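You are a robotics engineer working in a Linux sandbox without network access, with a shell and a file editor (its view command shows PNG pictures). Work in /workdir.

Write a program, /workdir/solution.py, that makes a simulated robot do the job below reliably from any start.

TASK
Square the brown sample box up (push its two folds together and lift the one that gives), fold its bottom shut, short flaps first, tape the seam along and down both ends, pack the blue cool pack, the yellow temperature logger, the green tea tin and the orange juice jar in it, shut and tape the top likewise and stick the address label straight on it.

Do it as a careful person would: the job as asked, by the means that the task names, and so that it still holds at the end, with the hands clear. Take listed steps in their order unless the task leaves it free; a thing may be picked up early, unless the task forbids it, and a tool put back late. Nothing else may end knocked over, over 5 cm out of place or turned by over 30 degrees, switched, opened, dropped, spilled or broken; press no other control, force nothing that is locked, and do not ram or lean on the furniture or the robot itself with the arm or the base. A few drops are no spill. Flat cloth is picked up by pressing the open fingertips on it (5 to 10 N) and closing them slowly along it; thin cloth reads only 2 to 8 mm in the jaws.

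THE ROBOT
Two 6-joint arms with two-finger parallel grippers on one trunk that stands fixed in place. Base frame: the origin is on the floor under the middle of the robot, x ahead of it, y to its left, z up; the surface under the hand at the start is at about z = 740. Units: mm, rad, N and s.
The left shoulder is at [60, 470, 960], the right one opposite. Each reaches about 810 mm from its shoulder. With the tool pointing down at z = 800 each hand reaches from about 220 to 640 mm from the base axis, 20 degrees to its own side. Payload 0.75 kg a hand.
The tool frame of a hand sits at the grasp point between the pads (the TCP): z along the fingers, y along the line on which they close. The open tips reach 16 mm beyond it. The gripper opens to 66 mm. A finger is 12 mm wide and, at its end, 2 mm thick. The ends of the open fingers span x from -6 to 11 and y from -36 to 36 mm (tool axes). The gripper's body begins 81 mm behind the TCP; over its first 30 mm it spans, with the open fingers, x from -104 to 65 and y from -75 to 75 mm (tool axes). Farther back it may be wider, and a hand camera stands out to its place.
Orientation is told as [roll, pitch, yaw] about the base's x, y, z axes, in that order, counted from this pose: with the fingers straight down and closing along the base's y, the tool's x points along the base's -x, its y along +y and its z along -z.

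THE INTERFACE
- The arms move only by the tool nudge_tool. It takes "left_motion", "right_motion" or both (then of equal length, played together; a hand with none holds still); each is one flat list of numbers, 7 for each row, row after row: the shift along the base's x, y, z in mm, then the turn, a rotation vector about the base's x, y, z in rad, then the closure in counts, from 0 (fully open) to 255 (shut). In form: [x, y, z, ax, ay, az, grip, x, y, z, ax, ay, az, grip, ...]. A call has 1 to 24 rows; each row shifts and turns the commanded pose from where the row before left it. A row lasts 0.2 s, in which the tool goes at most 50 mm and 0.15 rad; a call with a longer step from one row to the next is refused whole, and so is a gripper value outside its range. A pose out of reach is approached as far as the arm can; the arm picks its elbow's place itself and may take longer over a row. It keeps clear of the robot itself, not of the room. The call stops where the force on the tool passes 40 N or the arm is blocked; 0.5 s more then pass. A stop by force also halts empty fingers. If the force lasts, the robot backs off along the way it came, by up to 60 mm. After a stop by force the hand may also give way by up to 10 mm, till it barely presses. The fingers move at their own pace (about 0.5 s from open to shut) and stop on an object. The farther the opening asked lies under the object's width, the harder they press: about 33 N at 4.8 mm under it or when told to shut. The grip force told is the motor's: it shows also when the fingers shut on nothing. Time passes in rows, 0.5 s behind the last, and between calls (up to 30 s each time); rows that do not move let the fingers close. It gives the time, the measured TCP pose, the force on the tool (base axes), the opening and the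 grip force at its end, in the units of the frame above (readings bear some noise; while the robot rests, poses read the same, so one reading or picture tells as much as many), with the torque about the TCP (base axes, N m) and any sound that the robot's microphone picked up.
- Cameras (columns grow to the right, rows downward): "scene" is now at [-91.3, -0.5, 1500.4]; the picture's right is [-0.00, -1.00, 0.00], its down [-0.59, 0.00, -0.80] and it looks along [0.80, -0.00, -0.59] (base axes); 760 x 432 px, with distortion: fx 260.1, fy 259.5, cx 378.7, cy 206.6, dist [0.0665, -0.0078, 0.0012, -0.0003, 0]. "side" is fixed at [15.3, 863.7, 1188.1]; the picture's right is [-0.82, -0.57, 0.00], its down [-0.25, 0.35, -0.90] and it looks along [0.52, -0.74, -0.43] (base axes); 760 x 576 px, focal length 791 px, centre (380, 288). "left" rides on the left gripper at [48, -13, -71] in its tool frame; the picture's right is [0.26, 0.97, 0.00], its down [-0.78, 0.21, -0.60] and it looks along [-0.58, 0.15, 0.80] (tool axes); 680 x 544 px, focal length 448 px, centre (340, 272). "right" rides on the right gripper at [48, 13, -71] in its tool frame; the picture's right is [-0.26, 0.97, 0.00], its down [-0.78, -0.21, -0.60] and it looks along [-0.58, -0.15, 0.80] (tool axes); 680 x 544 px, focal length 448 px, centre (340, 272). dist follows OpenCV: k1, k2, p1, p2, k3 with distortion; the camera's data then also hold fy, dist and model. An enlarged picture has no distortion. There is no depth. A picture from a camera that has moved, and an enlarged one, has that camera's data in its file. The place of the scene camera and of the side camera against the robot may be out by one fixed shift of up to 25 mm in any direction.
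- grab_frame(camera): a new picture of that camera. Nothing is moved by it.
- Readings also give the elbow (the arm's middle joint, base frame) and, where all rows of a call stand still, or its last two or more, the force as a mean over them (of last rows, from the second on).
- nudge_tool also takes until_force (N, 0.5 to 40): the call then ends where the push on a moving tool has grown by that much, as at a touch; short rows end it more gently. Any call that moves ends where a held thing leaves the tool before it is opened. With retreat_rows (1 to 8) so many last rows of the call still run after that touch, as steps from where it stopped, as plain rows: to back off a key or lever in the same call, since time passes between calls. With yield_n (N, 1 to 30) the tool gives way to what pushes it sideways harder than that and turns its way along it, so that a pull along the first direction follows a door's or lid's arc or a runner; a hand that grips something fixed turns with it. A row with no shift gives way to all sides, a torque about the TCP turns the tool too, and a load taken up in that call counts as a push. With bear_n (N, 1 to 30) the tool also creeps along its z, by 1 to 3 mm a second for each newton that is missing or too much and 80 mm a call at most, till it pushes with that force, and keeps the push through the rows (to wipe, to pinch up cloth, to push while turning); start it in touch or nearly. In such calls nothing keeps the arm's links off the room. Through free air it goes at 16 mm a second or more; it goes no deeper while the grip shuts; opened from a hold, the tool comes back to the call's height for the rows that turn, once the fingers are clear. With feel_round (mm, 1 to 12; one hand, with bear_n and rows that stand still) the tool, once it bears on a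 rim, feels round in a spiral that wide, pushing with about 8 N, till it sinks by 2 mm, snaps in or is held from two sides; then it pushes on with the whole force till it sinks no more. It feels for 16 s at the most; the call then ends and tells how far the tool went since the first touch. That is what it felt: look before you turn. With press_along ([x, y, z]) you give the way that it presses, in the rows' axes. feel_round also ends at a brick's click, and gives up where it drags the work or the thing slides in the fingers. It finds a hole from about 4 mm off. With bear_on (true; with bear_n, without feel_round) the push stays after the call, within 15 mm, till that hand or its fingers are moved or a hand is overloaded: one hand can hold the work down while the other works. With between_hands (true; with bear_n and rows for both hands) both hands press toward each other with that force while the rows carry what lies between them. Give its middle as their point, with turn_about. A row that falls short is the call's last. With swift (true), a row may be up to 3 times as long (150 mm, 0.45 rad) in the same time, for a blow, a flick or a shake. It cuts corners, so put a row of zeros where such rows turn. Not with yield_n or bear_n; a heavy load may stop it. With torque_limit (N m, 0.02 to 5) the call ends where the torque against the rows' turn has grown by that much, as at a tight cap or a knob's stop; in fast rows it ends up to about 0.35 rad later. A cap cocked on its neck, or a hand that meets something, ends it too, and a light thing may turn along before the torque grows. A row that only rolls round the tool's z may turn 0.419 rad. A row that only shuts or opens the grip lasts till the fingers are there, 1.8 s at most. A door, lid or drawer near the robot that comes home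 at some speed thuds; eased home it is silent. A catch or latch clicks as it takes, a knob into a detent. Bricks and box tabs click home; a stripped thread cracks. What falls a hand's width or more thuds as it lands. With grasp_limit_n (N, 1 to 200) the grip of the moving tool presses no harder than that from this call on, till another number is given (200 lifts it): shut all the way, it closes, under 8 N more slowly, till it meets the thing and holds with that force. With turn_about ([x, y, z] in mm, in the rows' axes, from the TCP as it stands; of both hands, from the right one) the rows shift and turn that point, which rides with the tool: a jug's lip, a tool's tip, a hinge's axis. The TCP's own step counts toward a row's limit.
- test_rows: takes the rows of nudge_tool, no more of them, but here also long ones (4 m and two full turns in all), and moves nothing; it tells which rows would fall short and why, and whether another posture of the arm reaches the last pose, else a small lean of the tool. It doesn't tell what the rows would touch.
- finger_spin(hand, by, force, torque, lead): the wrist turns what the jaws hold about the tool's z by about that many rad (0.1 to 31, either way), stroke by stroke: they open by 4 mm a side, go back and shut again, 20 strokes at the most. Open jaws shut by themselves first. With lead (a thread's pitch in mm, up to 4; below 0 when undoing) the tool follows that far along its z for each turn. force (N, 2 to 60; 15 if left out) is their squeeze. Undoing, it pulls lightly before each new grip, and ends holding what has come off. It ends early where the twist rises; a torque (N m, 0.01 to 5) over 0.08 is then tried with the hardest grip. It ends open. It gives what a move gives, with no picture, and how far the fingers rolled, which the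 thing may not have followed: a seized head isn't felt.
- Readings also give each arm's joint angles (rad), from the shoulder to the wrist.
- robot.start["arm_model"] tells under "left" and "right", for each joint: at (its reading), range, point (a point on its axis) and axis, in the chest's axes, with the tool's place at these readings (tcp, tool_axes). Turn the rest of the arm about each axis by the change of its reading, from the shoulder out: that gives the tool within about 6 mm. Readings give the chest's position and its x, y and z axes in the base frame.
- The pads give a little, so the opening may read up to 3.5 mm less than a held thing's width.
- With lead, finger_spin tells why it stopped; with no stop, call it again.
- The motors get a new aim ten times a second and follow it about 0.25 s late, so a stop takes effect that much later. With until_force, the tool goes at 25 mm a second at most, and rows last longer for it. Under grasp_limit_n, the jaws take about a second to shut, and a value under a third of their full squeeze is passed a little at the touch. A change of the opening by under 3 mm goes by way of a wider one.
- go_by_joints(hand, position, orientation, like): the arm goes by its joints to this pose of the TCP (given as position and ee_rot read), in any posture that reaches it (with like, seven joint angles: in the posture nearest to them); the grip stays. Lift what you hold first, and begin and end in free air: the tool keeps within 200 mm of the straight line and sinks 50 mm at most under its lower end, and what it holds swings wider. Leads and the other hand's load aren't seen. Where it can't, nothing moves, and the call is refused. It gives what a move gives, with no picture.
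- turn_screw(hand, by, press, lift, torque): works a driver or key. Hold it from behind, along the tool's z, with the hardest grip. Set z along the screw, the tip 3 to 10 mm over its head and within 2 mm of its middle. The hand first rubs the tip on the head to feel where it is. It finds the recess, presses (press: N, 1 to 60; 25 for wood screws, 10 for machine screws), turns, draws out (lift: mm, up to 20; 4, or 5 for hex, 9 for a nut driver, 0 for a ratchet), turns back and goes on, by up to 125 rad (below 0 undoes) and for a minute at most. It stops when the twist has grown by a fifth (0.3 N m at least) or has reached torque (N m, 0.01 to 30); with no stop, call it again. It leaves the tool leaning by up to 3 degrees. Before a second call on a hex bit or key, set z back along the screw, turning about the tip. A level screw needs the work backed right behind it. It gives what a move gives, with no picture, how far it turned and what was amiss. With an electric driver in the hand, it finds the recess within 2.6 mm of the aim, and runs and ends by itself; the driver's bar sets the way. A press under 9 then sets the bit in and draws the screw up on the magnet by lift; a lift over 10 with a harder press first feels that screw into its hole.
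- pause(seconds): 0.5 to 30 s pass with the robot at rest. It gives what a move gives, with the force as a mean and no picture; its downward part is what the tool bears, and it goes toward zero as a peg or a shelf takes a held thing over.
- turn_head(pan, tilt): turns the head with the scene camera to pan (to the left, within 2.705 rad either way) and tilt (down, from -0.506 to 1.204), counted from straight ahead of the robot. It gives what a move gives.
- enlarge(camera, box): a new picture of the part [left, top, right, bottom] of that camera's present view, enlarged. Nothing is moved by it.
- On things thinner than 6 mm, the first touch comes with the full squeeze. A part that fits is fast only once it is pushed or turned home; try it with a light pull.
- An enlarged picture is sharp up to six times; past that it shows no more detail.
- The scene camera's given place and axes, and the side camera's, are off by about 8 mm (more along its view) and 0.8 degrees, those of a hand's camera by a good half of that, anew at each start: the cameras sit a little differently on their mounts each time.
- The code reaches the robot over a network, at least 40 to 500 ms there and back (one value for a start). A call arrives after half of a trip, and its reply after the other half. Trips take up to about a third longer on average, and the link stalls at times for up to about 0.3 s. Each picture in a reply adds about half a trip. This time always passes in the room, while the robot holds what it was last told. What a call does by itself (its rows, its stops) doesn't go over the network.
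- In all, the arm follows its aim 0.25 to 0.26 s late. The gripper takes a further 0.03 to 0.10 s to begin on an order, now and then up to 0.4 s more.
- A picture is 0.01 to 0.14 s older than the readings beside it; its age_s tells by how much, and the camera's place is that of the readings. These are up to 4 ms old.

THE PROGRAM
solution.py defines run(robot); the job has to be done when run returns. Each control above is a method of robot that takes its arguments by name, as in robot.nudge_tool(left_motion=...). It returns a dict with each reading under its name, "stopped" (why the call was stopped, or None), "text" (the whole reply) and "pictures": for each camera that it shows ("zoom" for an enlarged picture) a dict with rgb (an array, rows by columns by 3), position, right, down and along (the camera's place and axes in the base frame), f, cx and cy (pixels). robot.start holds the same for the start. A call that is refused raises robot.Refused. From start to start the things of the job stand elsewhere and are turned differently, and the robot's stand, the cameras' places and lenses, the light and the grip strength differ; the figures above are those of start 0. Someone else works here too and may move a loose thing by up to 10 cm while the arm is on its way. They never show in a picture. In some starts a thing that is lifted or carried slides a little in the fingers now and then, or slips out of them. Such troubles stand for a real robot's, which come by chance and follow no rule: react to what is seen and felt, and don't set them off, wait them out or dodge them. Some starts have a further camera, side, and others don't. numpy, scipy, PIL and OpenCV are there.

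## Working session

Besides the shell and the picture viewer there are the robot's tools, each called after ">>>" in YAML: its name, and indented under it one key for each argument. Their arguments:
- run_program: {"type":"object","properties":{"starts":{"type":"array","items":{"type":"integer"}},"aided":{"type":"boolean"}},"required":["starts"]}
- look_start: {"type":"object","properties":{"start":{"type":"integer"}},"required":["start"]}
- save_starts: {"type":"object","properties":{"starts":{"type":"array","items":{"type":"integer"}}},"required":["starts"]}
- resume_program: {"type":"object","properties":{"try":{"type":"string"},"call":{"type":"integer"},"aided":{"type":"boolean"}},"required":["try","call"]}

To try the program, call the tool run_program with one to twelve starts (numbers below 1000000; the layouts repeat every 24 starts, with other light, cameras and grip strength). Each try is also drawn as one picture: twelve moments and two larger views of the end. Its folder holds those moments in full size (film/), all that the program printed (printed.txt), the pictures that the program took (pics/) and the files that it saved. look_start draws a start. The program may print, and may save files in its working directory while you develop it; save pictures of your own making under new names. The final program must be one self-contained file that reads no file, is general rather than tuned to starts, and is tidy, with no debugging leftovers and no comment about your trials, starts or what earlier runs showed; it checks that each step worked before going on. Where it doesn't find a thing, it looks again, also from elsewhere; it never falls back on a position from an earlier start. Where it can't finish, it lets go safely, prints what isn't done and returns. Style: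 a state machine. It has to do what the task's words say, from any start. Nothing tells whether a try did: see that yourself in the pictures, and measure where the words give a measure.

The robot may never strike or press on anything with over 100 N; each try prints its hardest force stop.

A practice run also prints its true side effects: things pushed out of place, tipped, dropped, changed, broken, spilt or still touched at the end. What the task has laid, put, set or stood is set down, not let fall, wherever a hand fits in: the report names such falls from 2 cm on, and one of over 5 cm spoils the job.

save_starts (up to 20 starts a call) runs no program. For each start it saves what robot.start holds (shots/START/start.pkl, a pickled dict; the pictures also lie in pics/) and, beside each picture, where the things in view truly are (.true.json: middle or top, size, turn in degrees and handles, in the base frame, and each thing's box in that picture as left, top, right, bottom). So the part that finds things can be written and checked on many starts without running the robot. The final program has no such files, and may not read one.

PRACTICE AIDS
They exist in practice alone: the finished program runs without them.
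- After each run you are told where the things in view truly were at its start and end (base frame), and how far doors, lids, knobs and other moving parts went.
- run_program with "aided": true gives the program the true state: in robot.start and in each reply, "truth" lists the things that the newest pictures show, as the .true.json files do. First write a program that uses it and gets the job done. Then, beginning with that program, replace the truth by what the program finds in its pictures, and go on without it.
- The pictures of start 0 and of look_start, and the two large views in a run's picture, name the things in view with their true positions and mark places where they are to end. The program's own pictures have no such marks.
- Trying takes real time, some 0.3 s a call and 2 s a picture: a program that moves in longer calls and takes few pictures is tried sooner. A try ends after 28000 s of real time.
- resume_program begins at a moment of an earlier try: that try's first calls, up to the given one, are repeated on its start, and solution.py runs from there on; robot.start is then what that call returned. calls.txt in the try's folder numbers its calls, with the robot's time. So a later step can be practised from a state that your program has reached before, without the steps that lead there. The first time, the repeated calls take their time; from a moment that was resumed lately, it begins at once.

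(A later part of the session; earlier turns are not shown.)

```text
truly, parts that move: brown sample box back bottom flap turns from 90 (shut) to 0 (open) degrees: 0 at the start, 0 to 90.3 on the way, 89.9 at the end; brown sample box right bottom flap turns from 90 (shut) to 0 (open) degrees: -0 at the start, -0 to 158.4 on the way, 89.7 at the end; brown sample box back wall turns from 90 (shut) to 0 (open) degrees: 178 at the start, 45 to 178 on the way, 91 at the end; brown sample box front bottom flap turns from 90 (shut) to 0 (open) degrees: 0 at the start, 0 to 90.4 on the way, 89.9 at the end; brown sample box left bottom flap turns from 90 (shut) to 0 (open) degrees: 0 at the start, 0 to 159.1 on the way, 89.7 at the end; brown sample box back top flap turns from 90 (shut) to 0 (open) degrees: 0 at the start, -70.5 to 1.4 on the way, -27 at the end; brown sample box left wall turns from 90 (shut) to 0 (open) degrees: 2 at the start, 2 to 135 on the way, 89 at the end; brown sample box front top flap turns from 90 (shut) to 0 (open) degrees: 0 at the start, -71.8 to 2.7 on the way, -34.3 at the end
452 Trouble in fold_long_flaps: I cannot bring the box to its place
  q5=3.29 at 11/13 _z/attempt/g/ease_off/move [355. -41.  54.]
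453 Trouble in ease_off: the left arm does not reach
563 Trouble in fold_long_flaps: I cannot bring the box to its place
  q5=3.29 at 11/13 _z/attempt/g/ease_off/move [355. -41.  54.]
564 Trouble in ease_off: the left arm does not reach
675 Trouble in fold_long_flaps: I cannot bring the box to its place
  q5=3.29 at 11/13 _z/attempt/g/ease_off/move [355. -41.  54.]
676 Trouble in ease_off: the left arm does not reach
785 Trouble in fold_long_flaps: I cannot bring the box to its place
  q5=3.29 at 11/13 _z/attempt/g/ease_off/move [355. -41.  54.]
786 Trouble in ease_off: the left arm does not reach
898 Trouble in fold_long_flaps: I cannot bring the box to its place
  q5=3.30 at 11/13 _z/attempt/g/ease_off/move [355. -41.  54.]
899 Trouble in ease_off: the left arm does not reach
EXC too many troubles
ended in fold_short_flaps top call 904
real 1895 cpu 82

start 22: the program ran to its end; ended at 1186 s after 610 calls; force stops 0; side effects: none; picture: runs/065_start22/film.png
truly, at the start (base frame, mm): brown sample box middle [351.0, 118.0, 742.0], turned -76.0 degrees; blue cool pack middle [614.0, 90.0, 752.0], turned -85.0 degrees; brown sample box inside top [308.0, 107.0, 828.0], turned -76.0 degrees; yellow temperature logger middle [424.0, 436.0, 750.0], turned 12.0 degrees; green tea tin middle [374.0, 322.0, 760.0], turned -105.0 degrees; orange juice jar middle [296.0, 336.0, 770.0], turned 8.0 degrees; address label middle [454.0, -512.0, 815.0], turned -70.0 degrees; label feeder middle [479.0, -503.0, 777.0], turned -70.0 degrees; brown sample box left top flap middle [431.0, 173.0, 749.0], turned to 0.0 degrees (shut 90.0, open 0.0); brown sample box left wall middle [343.0, 152.0, 749.0], turned to 2.0 degrees (shut 90.0, open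 0.0); brown sample box front top flap middle [443.0, 140.0, 742.0], turned to 0.0 degrees (shut 90.0, open 0.0); brown sample box left bottom flap middle [256.0, 131.0, 749.0], turned to 0.0 degrees (shut 90.0, open 0.0); brown sample box front bottom flap middle [260.0, 96.0, 742.0], turned to 0.0 degrees (shut 90.0, open 0.0); red tape gun middle [472.0, -248.0, 769.0], turned 21.0 degrees
truly, at the end (base frame, mm): brown sample box middle [423.0, 44.0, 792.0], turned -43.0 degrees; blue cool pack middle [360.0, -22.0, 759.0], turned -44.0 degrees; brown sample box inside top [364.0, -19.0, 748.0], turned -43.0 degrees; yellow temperature logger middle [356.0, -23.0, 781.0], turned -44.0 degrees; green tea tin middle [403.0, 24.0, 763.0], turned 42.0 degrees; orange juice jar middle [319.0, -63.0, 774.0], turned 137.0 degrees; address label middle [335.0, -50.0, 845.0], turned -132.0 degrees; label feeder middle [478.0, -502.0, 777.0], turned -70.0 degrees; red tape gun middle [473.0, -249.0, 769.0], turned 21.0 degrees
truly, parts that move: brown sample box left top flap turns from 90 (shut) to 0 (open) degrees: 0 at the start, 0 to 159.2 on the way, 90 at the end; brown sample box left wall turns from 90 (shut) to 0 (open) degrees: 2 at the start, 2 to 135 on the way, 90.2 at the end; brown sample box front top flap turns from 90 (shut) to 0 (open) degrees: 0 at the start, -68.1 to 90.4 on the way, 90.1 at the end; brown sample box left bottom flap turns from 90 (shut) to 0 (open) degrees: 0 at the start, 0 to 159 on the way, 89.7 at the end; brown sample box front bottom flap turns from 90 (shut) to 0 (open) degrees: 0 at the start, 0 to 90.3 on the way, 90 at the end; brown sample box back wall turns from 90 (shut) to 0 (open) degrees: 178 at the start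, 45 to 178 on the way, 89.8 at the end; brown sample box right top flap turns from 90 (shut) to 0 (open) degrees: -0 at the start, -0 to 158.5 on the way, 90 at the end; brown sample box back bottom flap turns from 90 (shut) to 0 (open) degrees: 0 at the start, 0 to 90.3 on the way, 90 at the end
label q 1.0 [-0.8  2.2  0.2]
The parcel is done.
ended in done top call 610
real 1293 cpu 44

start 23: the program ran to its end; ended at 1344 s after 696 calls; force stops 1, the hardest at 40 N; side effects: none; picture: runs/065_start23/film.png
truly, at the start (base frame, mm): brown sample box middle [385.0, 104.0, 742.0], turned -70.0 degrees; blue cool pack middle [559.0, 427.0, 752.0], turned 155.0 degrees; brown sample box inside top [343.0, 89.0, 828.0], turned -70.0 degrees; yellow temperature logger middle [646.0, 229.0, 750.0], turned 32.0 degrees; green tea tin middle [308.0, 325.0, 760.0], turned -1.0 degrees; orange juice jar middle [316.0, 433.0, 770.0], turned 53.0 degrees; address label middle [448.0, -493.0, 815.0], turned -92.0 degrees; brown sample box back bottom flap middle [354.0, -87.0, 752.0], turned to 0.0 degrees (shut 90.0, open 0.0); brown sample box back wall middle [442.0, -56.0, 752.0], turned to 178.0 degrees (shut 90.0, open 0.0); brown sample box front bottom flap middle [296.0, 73.0, 742.0], turned to 0.0 degrees (shut 90.0, open 0.0); brown sample box left wall middle [373.0, 137.0, 749.0], turned to 2.0 degrees (shut 90.0, open 0.0); brown sample box left bottom flap middle [288.0, 107.0, 749.0], turned to 0.0 degrees (shut 90.0, open 0.0); brown sample box left top flap middle [458.0, 168.0, 749.0], turned to 0.0 degrees (shut 90.0, open 0.0); brown sample box back top flap middle [530.0, -24.0, 752.0], turned to 0.0 degrees (shut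 90.0, open 0.0); brown sample box front top flap middle [473.0, 136.0, 742.0], turned to 0.0 degrees (shut 90.0, open 0.0); red tape gun middle [442.0, -296.0, 769.0], turned -1.0 degrees
truly, at the end (base frame, mm): brown sample box middle [404.0, 37.0, 792.0], turned -35.0 degrees; blue cool pack middle [350.0, -41.0, 759.0], turned 145.0 degrees; brown sample box inside top [354.0, -34.0, 748.0], turned -35.0 degrees; yellow temperature logger middle [351.0, -44.0, 781.0], turned -35.0 degrees; green tea tin middle [388.0, 11.0, 763.0], turned 162.0 degrees; orange juice jar middle [318.0, -86.0, 774.0], turned -125.0 degrees; address label middle [331.0, -71.0, 845.0], turned -124.0 degrees; label feeder middle [474.0, -494.0, 777.0], turned -92.0 degrees; red tape gun middle [438.0, -296.0, 769.0], turned -1.0 degrees
truly, parts that move: brown sample box back bottom flap turns from 90 (shut) to 0 (open) degrees: 0 at the start, 0 to 90.3 on the way, 90 at the end; brown sample box back wall turns from 90 (shut) to 0 (open) degrees: 178 at the start, 45 to 178 on the way, 90 at the end; brown sample box front bottom flap turns from 90 (shut) to 0 (open) degrees: 0 at the start, 0 to 90.3 on the way, 90 at the end; brown sample box left wall turns from 90 (shut) to 0 (open) degrees: 2 at the start, 2 to 135 on the way, 90 at the end; brown sample box left bottom flap turns from 90 (shut) to 0 (open) degrees: 0 at the start, 0 to 159 on the way, 89.7 at the end; brown sample box left top flap turns from 90 (shut) to 0 (open) degrees: 0 at the start, 0 to 158.9 on the way, 90 at the end; brown sample box back top flap turns from 90 (shut) to 0 (open) degrees: 0 at the start, -73 to 90.4 on the way, 90.3 at the end; brown sample box front top flap turns from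 90 (shut) to 0 (open) degrees: 0 at the start, -69.9 to 90.4 on the way, 90.2 at the end
58 Trouble in square_up: stopped in row 13 (left hand): the force on the tool passed its limit at 40 N
216 Trouble in check_tape: the tape has gaps
375 Trouble in pack: a pose was out of reach
385 Trouble in check_packed: the temperature logger is not in the box
578 Trouble in check_tape: the tape has gaps
label q 1.0 [1.2 0.7 0.6]
The parcel is done.
ended in done top call 696
real 1478 cpu 45

start 11: the program ran to its end; ended at 1241 s after 562 calls; force stops 0; side effects: none; picture: runs/065_start11/film.png
truly, at the start (base frame, mm): brown sample box middle [515.0, 170.0, 742.0], turned -90.0 degrees; blue cool pack middle [514.0, 537.0, 752.0], turned 71.0 degrees; brown sample box inside top [470.0, 170.0, 828.0], turned -90.0 degrees; yellow temperature logger middle [685.0, 375.0, 750.0], turned 176.0 degrees; green tea tin middle [347.0, 464.0, 760.0], turned 50.0 degrees; orange juice jar middle [407.0, 548.0, 770.0], turned 35.0 degrees; address label middle [510.0, -390.0, 815.0], turned -90.0 degrees; brown sample box back bottom flap middle [421.0, 0.0, 752.0], turned to 0.0 degrees (shut 90.0, open 0.0); brown sample box right bottom flap middle [425.0, -35.0, 745.0], turned to -0.0 degrees (shut 90.0, open 0.0); brown sample box front bottom flap middle [421.0, 170.0, 742.0], turned to 0.0 degrees (shut 90.0, open 0.0); brown sample box left bottom flap middle [425.0, 205.0, 749.0], turned to 0.0 degrees (shut 90.0, open 0.0); brown sample box back wall middle [515.0, 0.0, 752.0], turned to 178.0 degrees (shut 90.0, open 0.0); brown sample box left wall middle [515.0, 205.0, 749.0], turned to 2.0 degrees (shut 90.0, open 0.0); brown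 sample box back top flap middle [609.0, 0.0, 752.0], turned to 0.0 degrees (shut 90.0, open 0.0); brown sample box left top flap middle [605.0, 205.0, 749.0], turned to 0.0 degrees (shut 90.0, open 0.0); brown sample box front top flap middle [609.0, 170.0, 742.0], turned to 0.0 degrees (shut 90.0, open 0.0)
truly, at the end (base frame, mm): brown sample box middle [451.0, 54.0, 792.0], turned -43.0 degrees; blue cool pack middle [388.0, -12.0, 759.0], turned -43.0 degrees; brown sample box inside top [392.0, -9.0, 748.0], turned -43.0 degrees; yellow temperature logger middle [383.0, -15.0, 781.0], turned 133.0 degrees; green tea tin middle [431.0, 34.0, 763.0], turned 139.0 degrees; orange juice jar middle [347.0, -53.0, 774.0], turned 137.0 degrees; address label middle [362.0, -38.0, 845.0], turned -133.0 degrees; label feeder middle [537.0, -390.0, 777.0], turned -90.0 degrees
truly, parts that move: brown sample box back bottom flap turns from 90 (shut) to 0 (open) degrees: 0 at the start, -0.1 to 90.3 on the way, 90 at the end; brown sample box right bottom flap turns from 90 (shut) to 0 (open) degrees: -0 at the start, -0 to 159.2 on the way, 89.7 at the end; brown sample box front bottom flap turns from 90 (shut) to 0 (open) degrees: 0 at the start, 0 to 90.3 on the way, 90 at the end; brown sample box left bottom flap turns from 90 (shut) to 0 (open) degrees: 0 at the start, 0 to 159.2 on the way, 89.7 at the end; brown sample box back wall turns from 90 (shut) to 0 (open) degrees: 178 at the start, 45 to 178 on the way, 89.1 at the end; brown sample box left wall turns from 90 (shut) to 0 (open) degrees: 2 at the start, 2 to 135 on the way, 90.9 at the end; brown sample box back top flap turns from 90 (shut) to 0 (open) degrees: 0 at the start, -69.9 to 90.4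 on the way, 90.3 at the end; brown sample box left top flap turns from 90 (shut) to 0 (open) degrees: 0 at the start, 0 to 159.4 on the way, 90 at the end
label q 1.0 [-2.   3.   0.5]
The parcel is done.
ended in done top call 562 TQ r tape t far 10.9;
real 1355 cpu 39

start 12: the program ran to its end; ended at 980 s after 514 calls; force stops 0; side effects: none; picture: runs/065_start12/film.png
truly, at the start (base frame, mm): brown sample box middle [407.0, 57.0, 742.0], turned -85.0 degrees; blue cool pack middle [559.0, 400.0, 752.0], turned 108.0 degrees; brown sample box inside top [363.0, 53.0, 828.0], turned -85.0 degrees; yellow temperature logger middle [384.0, 381.0, 750.0], turned 86.0 degrees; green tea tin middle [322.0, 268.0, 760.0], turned 70.0 degrees; orange juice jar middle [424.0, 273.0, 770.0], turned -56.0 degrees; address label middle [489.0, -531.0, 815.0], turned -97.0 degrees; brown sample box back bottom flap middle [328.0, -120.0, 752.0], turned to 0.0 degrees (shut 90.0, open 0.0); brown sample box back wall middle [422.0, -112.0, 752.0], turned to 178.0 degrees (shut 90.0, open 0.0); brown sample box right bottom flap middle [335.0, -155.0, 745.0], turned to -0.0 degrees (shut 90.0, open 0.0); brown sample box front bottom flap middle [313.0, 49.0, 742.0], turned to 0.0 degrees (shut 90.0, open 0.0); brown sample box left bottom flap middle [314.0, 84.0, 749.0], turned to 0.0 degrees (shut 90.0, open 0.0); brown sample box left wall middle [404.0, 92.0, 749.0], turned to 2.0 degrees (shut 90.0, open 0.0); brown sample box back top flap middle [515.0, -104.0, 752.0], turned to 0.0 degrees (shut 90.0, open 0.0); brown sample box front top flap middle [500.0, 65.0, 742.0], turned to 0.0 degrees (shut 90.0, open 0.0); brown sample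 box left top flap middle [494.0, 100.0, 749.0], turned to 0.0 degrees (shut 90.0, open 0.0)
truly, at the end (base frame, mm): brown sample box middle [409.0, 36.0, 792.0], turned -34.0 degrees; blue cool pack middle [359.0, -42.0, 759.0], turned 147.0 degrees; brown sample box inside top [361.0, -36.0, 748.0], turned -34.0 degrees; yellow temperature logger middle [354.0, -43.0, 781.0], turned 147.0 degrees; green tea tin middle [395.0, 11.0, 763.0], turned -105.0 degrees; orange juice jar middle [327.0, -89.0, 774.0], turned 146.0 degrees; address label middle [337.0, -73.0, 845.0], turned -124.0 degrees; label feeder middle [515.0, -534.0, 777.0], turned -97.0 degrees; red tape gun middle [407.0, -307.0, 769.0], turned 27.0 degrees
truly, parts that move: brown sample box back bottom flap turns from 90 (shut) to 0 (open) degrees: 0 at the start, 0 to 90.4 on the way, 90 at the end; brown sample box back wall turns from 90 (shut) to 0 (open) degrees: 178 at the start, 45 to 178 on the way, 90 at the end; brown sample box right bottom flap turns from 90 (shut) to 0 (open) degrees: -0 at the start, -0 to 159.2 on the way, 89.7 at the end; brown sample box front bottom flap turns from 90 (shut) to 0 (open) degrees: 0 at the start, 0 to 90.4 on the way, 90 at the end; brown sample box left bottom flap turns from 90 (shut) to 0 (open) degrees: 0 at the start, 0 to 158.7 on the way, 89.7 at the end; brown sample box left wall turns from 90 (shut) to 0 (open) degrees: 2 at the start, 2 to 135 on the way, 90 at the end; brown sample box back top flap turns from 90 (shut) to 0 (open) degrees: 0 at the start, -71.6 to 90.4 on the way, 90.3 at the end; brown sample box front top flap turns from 90 (shut) to 0 (open) degrees: 0 at the start, -69 to 90.4 on the way, 90.2 at the end
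label q 1.0 [-0.4  1.3 -0.4]
The parcel is done.
ended in done top call 514
real 1080 cpu 41

start 14: the program ran to its end; ended at 1086 s after 561 calls; force stops 0; side effects: none; picture: runs/065_start14/film.png
truly, at the start (base frame, mm): brown sample box middle [350.0, 217.0, 742.0], turned -58.0 degrees; blue cool pack middle [540.0, 480.0, 752.0], turned 76.0 degrees; brown sample box inside top [312.0, 194.0, 828.0], turned -58.0 degrees; yellow temperature logger middle [440.0, 443.0, 750.0], turned 107.0 degrees; green tea tin middle [314.0, 599.0, 760.0], turned -9.0 degrees; orange juice jar middle [339.0, 448.0, 770.0], turned 114.0 degrees; address label middle [345.0, -342.0, 815.0], turned -118.0 degrees; brown sample box back bottom flap middle [359.0, 23.0, 752.0], turned to 0.0 degrees (shut 90.0, open 0.0); brown sample box front bottom flap middle [270.0, 168.0, 742.0], turned to 0.0 degrees (shut 90.0, open 0.0); brown sample box left bottom flap middle [255.0, 200.0, 749.0], turned to 0.0 degrees (shut 90.0, open 0.0); brown sample box back wall middle [439.0, 72.0, 752.0], turned to 178.0 degrees (shut 90.0, open 0.0); brown sample box left wall middle [332.0, 247.0, 749.0], turned to 2.0 degrees (shut 90.0, open 0.0); brown sample box back top flap middle [519.0, 122.0, 752.0], turned to 0.0 degrees (shut 90.0, open 0.0); brown sample box front top flap middle [430.0, 266.0, 742.0], turned to 0.0 degrees (shut 90.0, open 0.0); brown sample box left top flap middle [408.0, 294.0, 749.0], turned to 0.0 degrees (shut 90.0, open 0.0); red tape gun middle [476.0, -155.0, 769.0], turned 8.0 degrees
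truly, at the end (base frame, mm): brown sample box middle [408.0, 112.0, 792.0], turned -44.0 degrees; blue cool pack middle [350.0, 45.0, 759.0], turned -43.0 degrees; brown sample box inside top [347.0, 50.0, 748.0], turned -44.0 degrees; yellow temperature logger middle [343.0, 45.0, 781.0], turned 135.0 degrees; green tea tin middle [387.0, 93.0, 763.0], turned 120.0 degrees; orange juice jar middle [306.0, 3.0, 774.0], turned -134.0 degrees; address label middle [318.0, 13.0, 845.0], turned -133.0 degrees; label feeder middle [368.0, -354.0, 777.0], turned -118.0 degrees; brown sample box left top flap middle [291.0, 104.0, 839.0], turned to 90.0 degrees (shut 90.0, open 0.0)
truly, parts that move: brown sample box back bottom flap turns from 90 (shut) to 0 (open) degrees: 0 at the start, 0 to 90.3 on the way, 90 at the end; brown sample box front bottom flap turns from 90 (shut) to 0 (open) degrees: 0 at the start, 0 to 90.3 on the way, 90 at the end; brown sample box left bottom flap turns from 90 (shut) to 0 (open) degrees: 0 at the start, 0 to 158.7 on the way, 89.7 at the end; brown sample box back wall turns from 90 (shut) to 0 (open) degrees: 178 at the start, 45 to 178 on the way, 90.3 at the end; brown sample box left wall turns from 90 (shut) to 0 (open) degrees: 2 at the start, 2 to 135 on the way, 89.7 at the end; brown sample box back top flap turns from 90 (shut) to 0 (open) degrees: 0 at the start, -70.5 to 90.5 on the way, 90.3 at the end; brown sample box front top flap turns from 90 (shut) to 0 (open) degrees: 0 at the start, -72.9 to 90.4 on the way, 90.2 at the end; brown sample box left top flap turns from 90 (shut) to 0 (open) degrees: 0 at the start, 0 to 159.2 on the way, 90 at the end
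label q 1.0 [ 3.9 -2.4  0.4]
The parcel is done.
ended in done top call 561 TQ r square_up l far 10.3; r tape b far 10.7; r tape b near 10.9; r tape t far 11.1; r tape t near 10.9;
real 1174 cpu 42
```

```bash
cd /workdir && awk '/== fold_short_flaps top/{f=1} f' runs/065_start21/notes.txt | head -24 | sed -E 's/ (br|ba|ri)\[[^]]*\]//g' | cut -c1-190; python3 dev/a60.py 065; grep -h "shows" runs/065_*/notes.txt | awk '{n=$4" "$5; q=$6; if(!(n in lo)||q<lo[n])lo[n]=q; c[n]++; s[n]+=q; if(q<0.6)print} END{for(n in c)print n,c[n],lo[n],s[n]/c[n]}'
```

```text
== fold_short_flaps top call 365 t 802 cpu 28
  366 see box q 0.81  [351.7  -4.8] -14.0 [ 90.8 -34.8 -34.1  -0.5   2.3] le[  1.3 121.8  -0.5] bbf=90 btf=-34 bw=91 ftf=-35 lbf=90 ltf=-64 lw=89 rw=89
  372 see box q 0.79  [351.7  -4.9] -13.7 [ 90.8 -33.5 -34.   -0.6   2.3] le[  1.7 122.   -0.5] btf=-34 bw=91 ftf=-35 lbf=90 ltf=-64 lw=89 rbf=90 rw=89
    376 press l 8N off [ 4.1  7.  -2.3] F [-4.  22.   5.3] r 8N off [-2.1 -4.5 -4.5] F [ -9.4 -22.    3.9]
    382 press l 0N off [ 0.4  7.3 -6.4] F [ 5.7  3.9 -1.6] r 0N off [ 3.8 -7.  -3.2] F [-2.4 -7.1  3.2]
  384 see box q 0.76  [375.   1.] -4.2 [ 91.1 -33.8 -31.   -0.6   0.9] le[  0.4 120.6  -0.5] btf=-29 bw=91 ftf=-35 lbf=90 ltf=-104 lw=89 rbf=90 rw=89
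  389 see box q 0.77  [375.2   1.1] -4.2 [ 91.1 -33.6 -30.6  -0.6   0.8] le[  0.2 120.4  -0.5] btf=-29 bw=91 ftf=-35 lbf=90 ltf=-104 lw=89 rbf=90 rw=89
== fold_long_flaps top call 393 t 866 cpu 31
  394 see box q 0.36 LOST [375.2   1.1] -4.2 [ 91.1 -33.6 -30.6  88.   88. ] le[  3.3 206.9  -0.5] btf=-29 bw=91 fbf=90 ftf=-35 ltf=-104 lw=89 rbf=90 rtf=1 rw=89
  396 see box q 0.64  [381.7  89. ] -5.6 [ 92.2 -46.4 -31.1  88.   88. ] le[  0.3 118.8  -0.5] btf=-29 bw=91 fbf=90 ftf=-35 ltf=-104 lw=89 rbf=90 rtf=1 rw=89
  401 see box q 0.73  [381.3  87.5] -5.4 [ 91.4 -35.4 -30.6  88.   88. ] le[  1.  120.3  -0.5] btf=-29 bw=91 ftf=-35 lbf=90 ltf=-104 lw=89 rbf=90 rtf=1 rw=89
    404 press l 8N off [ 6.   7.5 -1.4] F [-0.4 18.8  4.7] r 8N off [ 0.9 -4.1 -3.4] F [ -9.6 -25.    6.5]
    410 press l 0N off [-4.3 -1.9 -2.4] F [-3.9  4.9  4. ] r 0N off [ 9.4 -6.  -0.7] F [-2.7 -5.4  2. ]
  412 see box q 0.65  [395.7  15.1] 55.2 [ 92.2 -34.1 -28.1  88.   88. ] le[ -0.2 121.9  -0.5] bbf=90 btf=-29 bw=91 lbf=90 ltf=-104 lw=89 rbf=90 rtf=1 rw=89
  414 see box q 0.59  [396.   15.1] 55.2 [ 90.4 -33.9 -28.7  88.   88. ] le[ -0.3 122.1  -0.5] btf=-29 bw=91 ftf=-35 lbf=90 ltf=-104 lw=89 rbf=90 rtf=1 rw=89
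    417 press l 8N off [-2.8  1.  -3.4] F [-15.   12.8   3.3] r 8N off [ 8.5 -7.3 -0.5] F [18.8 -7.8 -2.2]
    423 press l 0N off [-4.3 -0.6 -1.1] F [-6.5  5.8  2.9] r 0N off [ 8.5 -7.2  0.9] F [ 5.7 -2.9 -1. ]
  425 see box q 0.65  [405.8  10.9] 49.2 [ 91.  -34.  -29.2  88.   88. ] le[  0.1 120.5  -0.5] bbf=90 btf=-30 bw=91 lbf=90 ltf=-104 lw=89 rbf=90 rtf=1 rw=89
  427 see box q 0.57  [406.9  10. ] 49.3 [ 89.9 -33.9 -29.2  88.   88. ] le[  0.2 122.   -0.5] btf=-30 bw=91 ftf=-35 lbf=90 ltf=-104 lw=89 rbf=90 rtf=1 rw=89
    431 press l 8N off [-2.9  0.6 -1.3] F [-14.   13.3   3.7] r 8N off [ 8.3 -7.5 -0.1] F [12.5 -9.6 -3.6]
    437 press l 0N off [-1.7 -1.9  3.7] F [-5.5  5.2  5.1] r 0N off [ 8.6 -8.1  0. ] F [ 4.7 -3.5 -0.9]
  439 see box q 0.61  [411.7  18.4] 49.3 [ 90.9 -34.4 -29.5  88.   88. ] le[  1.3 120.2  -0.5] bbf=90 btf=-30 bw=91 lbf=90 ltf=-104 lw=89 rbf=90 rtf=1 rw=89
  441 see box q 0.57  [413.2  17.6] 49.0 [ 90.1 -33.8 -29.2  88.   88. ] le[  0.3 121.8  -0.5] btf=-30 bw=91 ftf=-35 lbf=90 ltf=-104 lw=89 rbf=90 rtf=1 rw=89
    445 press l 8N off [-2.6  0.3 -2.3] F [-14.3  14.9   4.4] r 8N off [ 7.1 -9.4 -1.2] F [  7.6 -11.6  -2.6]
  M 157 shows tape gun 0.43 true off [-0.4 -0.4  0. ] [-0.3 -1.2  0. ] tilt 0
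  M 441 shows tape gun 0.44 true off [-0.8 -0.2  0. ] [-0.9 -1.8  0. ] tilt 0
  M 154 shows tape gun 0.42 true off [-1.7 -1.   0. ] [-0.8 -2.8  0. ] tilt 0
  M 415 shows tape gun 0.44 true off [-0.7 -1.   0. ] [-1. -2.  0.] tilt 0
  M 155 shows tape gun 0.38 true off [-2.2 -1.6  0. ] [-2.6 -0.8  0. ] tilt 0
  M 161 shows tape gun 0.37 true off [-2.6 -1.6  0. ] [-2.9 -0.8  0. ] tilt 0
  M 431 shows tape gun 0.37 true off [-1.5 -0.8  0. ] [-1.6 -1.6  0. ] tilt 0
  M 438 shows tape gun 0.37 true off [-1.5 -0.5  0. ] [-1.7 -1.3  0. ] tilt 0
  M 157 shows tape gun 0.26 true off [0.8 1.6 0. ] [ 1.  -0.4  0. ] tilt 0
  M 163 shows tape gun 0.28 true off [0.5 0.3 0. ] [ 0.7 -1.7  0. ] tilt 0
  M 226 shows tape gun 0.27 true off [-0.   1.6  0. ] [ 0.4 -0.9  0. ] tilt 0
  M 233 shows tape gun 0.28 true off [-0.   1.4  0. ] [ 0.4 -1.2  0. ] tilt 0
  M 504 shows tape gun 0.28 true off [0.4 0.9 0. ] [ 1.  -1.3  0. ] tilt 0
  M 511 shows tape gun 0.24 true off [0.3 0.7 0. ] [ 1.  -1.5  0. ] tilt 0
  M 154 shows tape gun 0.38 true off [ 3.2 -1.4  0. ] [ 3.3 -2.5  0. ] tilt 0
  M 160 shows tape gun 0.38 true off [ 3.5 -1.5  0. ] [ 3.6 -2.5  0. ] tilt 0
  M 348 shows juice jar 0.48 true off [-3.2 -0.2 30. ] yaw -0.4 tilt 0
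  M 427 shows tape gun 0.36 true off [ 3.2 -0.4  0. ] [ 4.4 -2.9  0. ] tilt 0
  M 433 shows tape gun 0.35 true off [ 3.3 -0.6  0. ] [ 4.5 -3.   0. ] tilt 0
  M 158 shows tape gun 0.44 true off [ 4.3 -1.7  0. ] [ 5.  -3.5  0. ] tilt 0
  M 427 shows tape gun 0.39 true off [ 3.8 -0.9  0. ] [ 4.2 -3.2  0. ] tilt 0
  M 433 shows tape gun 0.39 true off [ 3.9 -1.2  0. ] [ 4.3 -3.3  0. ] tilt 0
  M 176 shows tape gun 0.34 true off [-0.8  1.2  0. ] [-0.7 -1.   0. ] tilt 0
  M 183 shows tape gun 0.32 true off [-0.6  1.   0. ] [-0.4 -1.2  0. ] tilt 0
  M 539 shows tape gun 0.33 true off [0.3 0.7 0. ] [ 0.3 -1.1  0. ] tilt 0
  M 547 shows tape gun 0.33 true off [0.3 0.6 0. ] [ 0.3 -1.1  0. ] tilt 0
  M 588 shows tape gun 0.35 true off [0.3 1.4 0. ] [ 0.6 -0.8  0. ] tilt 0
  M 595 shows tape gun 0.31 true off [0.2 1.2 0. ] [ 0.5 -0.9  0. ] tilt 0
  M 153 shows tape gun 0.37 true off [-0.5  0.4  0. ] [-0.4 -0.6  0. ] tilt 0
  M 159 shows tape gun 0.36 true off [-0.6  0.3  0. ] [-0.5 -0.7  0. ] tilt 0
  M 182 shows tape gun 0.39 true off [-0.7  0.6  0. ] [-0.7 -1.6  0. ] tilt 0
  M 188 shows tape gun 0.37 true off [-0.8  0.5  0. ] [-0.8 -1.6  0. ] tilt 0
  M 495 shows tape gun 0.37 true off [-0.7  0.9  0. ] [-0.4 -1.6  0. ] tilt 0
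  M 501 shows tape gun 0.34 true off [-0.4  0.9  0. ] [-0.2 -1.5  0. ] tilt 0
  M 155 shows tape gun 0.45 true off [0.4 0.3 0. ] [ 0.7 -0.3  0. ] tilt 0
  M 156 shows tape gun 0.32 true off [-3.8 -0.4  0. ] [-3.7 -0.6  0. ] tilt 0
  M 162 shows tape gun 0.35 true off [-3.7 -0.7  0. ] [-3.6 -0.8  0. ] tilt 0
  M 477 shows tape gun 0.29 true off [-3.9  0.1  0. ] [-3.7 -1.   0. ] tilt 0
  M 483 shows tape gun 0.28 true off [-4.   0.2  0. ] [-3.7 -0.9  0. ] tilt 0
  M 161 shows tape gun 0.44 true off [-2.1 -0.1  0. ] [-2.  -0.8  0. ] tilt 0
  M 239 shows tape gun 0.49 true off [-2.2 -0.2  0. ] [-1.8 -0.7  0. ] tilt 0
  M 522 shows tape gun 0.42 true off [-2.2 -0.7  0. ] [-1.5 -1.6  0. ] tilt 0
  M 602 shows tape gun 0.44 true off [-2.7 -0.1  0. ] [-2.2 -1.6  0. ] tilt 0
  M 154 shows tape gun 0.42 true off [-0.3 -0.1  0. ] [ 0.1 -1.6  0. ] tilt 0
  M 266 shows cool pack 0.08 true off [ 12.5 -54.   12. ] yaw -1.0 tilt 0
  M 425 shows tape gun 0.37 true off [ 0.9 -0.4  0. ] [ 1.3 -1.4  0. ] tilt 0
  M 431 shows tape gun 0.37 true off [ 0.9 -0.1  0. ] [ 1.2 -1.   0. ] tilt 0
cool pack 14 0.08 0.930714
tape gun 45 0.24 0.363111
tea tin 12 0.88 0.935833
temperature logger 12 0.89 0.9825
address label 11 0.97 0.986364
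juice jar 12 0.48 0.739167/workdir/dev/a60.py:16: RuntimeWarning: divide by zero encountered in scalar divide
  near,far=(top@turn(Z,a)@shift(END,0,0)@turn(Y,90)@shift(40,0,0) for a in(0,180)); a=v.plan(far,40,60,1.5)[::-1,::-1]; a=np.uint8(np.clip(a*(110/np.median(a[...,0])),0,255))
/workdir/dev/a60.py:16: RuntimeWarning: invalid value encountered in multiply
  near,far=(top@turn(Z,a)@shift(END,0,0)@turn(Y,90)@shift(40,0,0) for a in(0,180)); a=v.plan(far,40,60,1.5)[::-1,::-1]; a=np.uint8(np.clip(a*(110/np.median(a[...,0])),0,255))
/workdir/dev/a60.py:16: RuntimeWarning: invalid value encountered in cast
  near,far=(top@turn(Z,a)@shift(END,0,0)@turn(Y,90)@shift(40,0,0) for a in(0,180)); a=v.plan(far,40,60,1.5)[::-1,::-1]; a=np.uint8(np.clip(a*(110/np.median(a[...,0])),0,255))
```

```bash
cd /workdir && awk '/== spread_flaps/{f=1} /== fold_short_flaps top/{exit} f' runs/065_start21/notes.txt | sed -E 's/ (br|ba|ri|le)\[[^]]*\]//g; s/ [a-z]bf=90//g; s/ [a-z]w=[0-9]+//g' | cut -c1-150; ./lg 065_21 340 365 | cut -c1-100
```

```text
== spread_flaps top call 252 t 577 cpu 23
  253 see box q 0.92  [379.9  10.6] -0.9 [90.8  1.3  0.   0.   0.9] 
  255 see box q 0.94  [379.6  10.6] -0.9 [90.8  1.5  0.   0.   1.2] btf=1
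  260 see box q 0.91  [379.8  10.3] -2.5 [ 90.8 -33.5 -31.   -0.    1. ] 
== pack top call 261 t 598 cpu 24
  262 see cool pack q 1.00  [637.7 287.8] 95.5  true off [ 2.3  0.4 12. ] yaw -0.1 tilt 0
  264 see cool pack q 1.00  [639.1 286.5] 94.9  true off [ 3.6  1.7 12. ] yaw 0.5 tilt 0
  M 266 shows cool pack 1.00 true off [ 3.6  1.7 12. ] yaw 0.5 tilt 0
  271 see box q 0.93  [379.4  10. ] -2.5 [ 90.9 -35.8 -31.   -0.4   1.2] btf=-35 ftf=-36
== check_packed top call 282 t 638 cpu 25
  M 284 in box [4085, 0, 0, 0]
== pack top call 285 t 644 cpu 25
  286 see temperature logger q 1.00  [317.8 393.3] -78.3  true off [-0.5 -0.4 10. ] yaw 0.7 tilt 0
  288 see temperature logger q 1.00  [319.6 394.5] -78.5  true off [ 0.3 -2.4 10. ] yaw 0.9 tilt 0
  M 293 shows temperature logger 0.99 true off [ 0.3 -2.4 10. ] yaw 0.9 tilt 0
  298 see box q 0.93  [379.5  10. ] -2.5 [ 90.8 -35.8 -31.   -0.5   1.2] btf=-35 ftf=-36
== check_packed top call 308 t 688 cpu 26
  M 310 in box [1594, 2120, 0, 0]
== pack top call 311 t 694 cpu 26
  312 see tea tin q 0.92  [497.7 280.1] -3.6  true off [-0.6 -0.1 20. ] yaw 20.0 tilt 0
  314 see tea tin q 0.92  [498.8 278.7] -4.5  true off [-1.7  1.1 20. ] yaw 20.9 tilt 0
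  M 316 shows tea tin 0.91 true off [-1.7  1.1 20. ] yaw 20.9 tilt 0
  321 see box q 0.93  [379.4  10.1] -2.5 [ 90.8 -34.8 -34.8  -0.3   1.2] btf=-35 ftf=-36
== check_packed top call 331 t 735 cpu 27
  M 333 in box [1321, 1862, 2035, 0]
== pack top call 334 t 742 cpu 27
  335 see juice jar q 0.90  [396.9 260.3] -20.6  true off [-0.6 -0.2 30. ] yaw 1.0 tilt 0
  337 see juice jar q 0.82  [398.3 261.2] -19.0  true off [-1.6 -1.6 30. ] yaw -0.6 tilt 0
  M 341 shows juice jar 0.71 true off [-1.6 -1.6 30. ] yaw -0.6 tilt 0
  347 see box q 0.86  [354.3  -5.7] -14.3 [ 90.8 -34.8 -34.3  -0.3   1.8] btf=-34 ftf=-35 ltf=-64
  349 see box q 0.89  [354.2  -5.7] -14.2 [ 90.8 -35.4 -34.1  -0.4   1.2] btf=-34 ftf=-35 ltf=-64
== check_packed top call 362 t 797 cpu 28
  M 364 in box [1573, 2390, 2103, 880]
340 752 l tip [394.  249.9 793. ] off [ 0.1  1.4 -0.3] r[0.1 0.2 0.1] F[2.2 1.2 7.4] w64 q4 1.09 | r
342 754 l tip [395.8 261.6 754.9] off [-3.4 -2.3 -1.9] r[ 0.2  0.7 -1.1] F[ 1.2 -2.2  4.9] w64 q4 0.
343 757 l tip [396.4 262.6 754.5] off [-2.9 -1.3 -2.2] r[ 0.3  0.6 -1.2] F[ 2.6 -3.5 10.3] w43 q4 0.
344 759 l tip [397.3 264.  861.9] off [-2.   0.  -4.8] r[ 0.3  1.1 -1.3] F[-0.3 -0.3 -5.6] w43 q4 1.
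346 770 l tip [310.3  82.8 955.3] off [-2.5 -0.2 -1.4] r[-0.3 -0.2 -0.7] F[0.7 0.9 1.5] w43 q4 1.78 
348 772 l tip [290.4  81.4 956.3] off [ 0.8  0.7 -0.4] r[-0.4  0.1 -0.1] F[ 2.  -2.2 -1.9] w43 q4 1.
350 776 l tip [300.7   7.1 836.2] off [ 1.6 -1.1  2.5] r[-0.3 -0.2 -0.4] F[-6.9 10.3  0.1] w43 q4 1.
351 777 l tip [299.8   6.8 832.1] off [ 0.7 -1.4 -1.6] r[-0.  -0.2  0.4] F[ 1.9 -2.3 -0.3] w43 q4 1.
352 779 l tip [297.    8.8 832.2] off [-2.1  0.7 -1.5] r[ 0.3  0.5 -0.2] F[  8.2 -12.1  -2. ] w43 q4
353 780 l tip [299.5   9.1 831.8] off [ 0.3  1.  -1.9] r[ 0.2  0.1 -0. ] F[-0.5  0.7 -3. ] w43 q4 1.
354 781 l tip [300.3   6.8 834.1] off [ 1.2 -1.4  0.4] r[-0.2 -0.2  0.2] F[ 2.  -2.7 -3.5] w43 q4 1.
355 784 l tip [292.4  11.1 814.7] off [2.8 0.5 1. ] r[-0.2 -0.2  0.1] F[  9.9 -13.4  -2.5] w43 q4 1.
356 785 l tip [291.   11.2 789.8] off [1.5 0.6 3.1] r[-0.6 -0.5 -0.2] F[ 2.5 -2.6  2.2] w43 q4 1.59 
357 787 l tip [290.9  11.9 772. ] off [1.4 1.3 3.3] r[-0.4 -0.4 -0.3] F[0.4 0.3 1.4] w43 q4 1.56 | r
358 788 l tip [291.   11.7 760.8] off [1.4 1.1 3.6] r[-0.5 -0.4 -0.3] F[ 1.  -0.8  0.5] w43 q4 1.54 
359 790 l tip [289.7  12.8 757.8] off [0.1 2.2 0.6] r[-0.3 -0.3 -0.1] F[ 1.5 -1.6  2. ] w57 q4 1.53 
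360 792 l tip [303.4   8.6 793.3] off [0.  1.6 2.6] r[-0.1 -0.4 -0.1] F[-8.  11.4  0.9] w57 q4 1.67 
361 796 l tip [304.4  78.1 969.8] off [ 1.   1.  -0.9] r[ 0.  -0.1  0. ] F[ 7.1 -9.   0.2] w57 q4 1.
362 797 l tip [304.3  78.4 970. ] off [ 0.9  1.4 -0.7] r[ 0.1 -0.   0. ] F[ 7.  -9.   0.9] w57 q4 1.
363 800 l tip [ 359.1   46.  1003. ] off [-0.4 -0.3  0.6] r[-0.2  0.  -0.1] F[-0.2  0.2 -2.6] w66 q4
365 802 l tip [ 359.4   45.4 1004.4] off [-0.1 -1.   2. ] r[-0.4 -0.1 -0.1] F[-0.1 -0.7 -2.1] w66 q4
```

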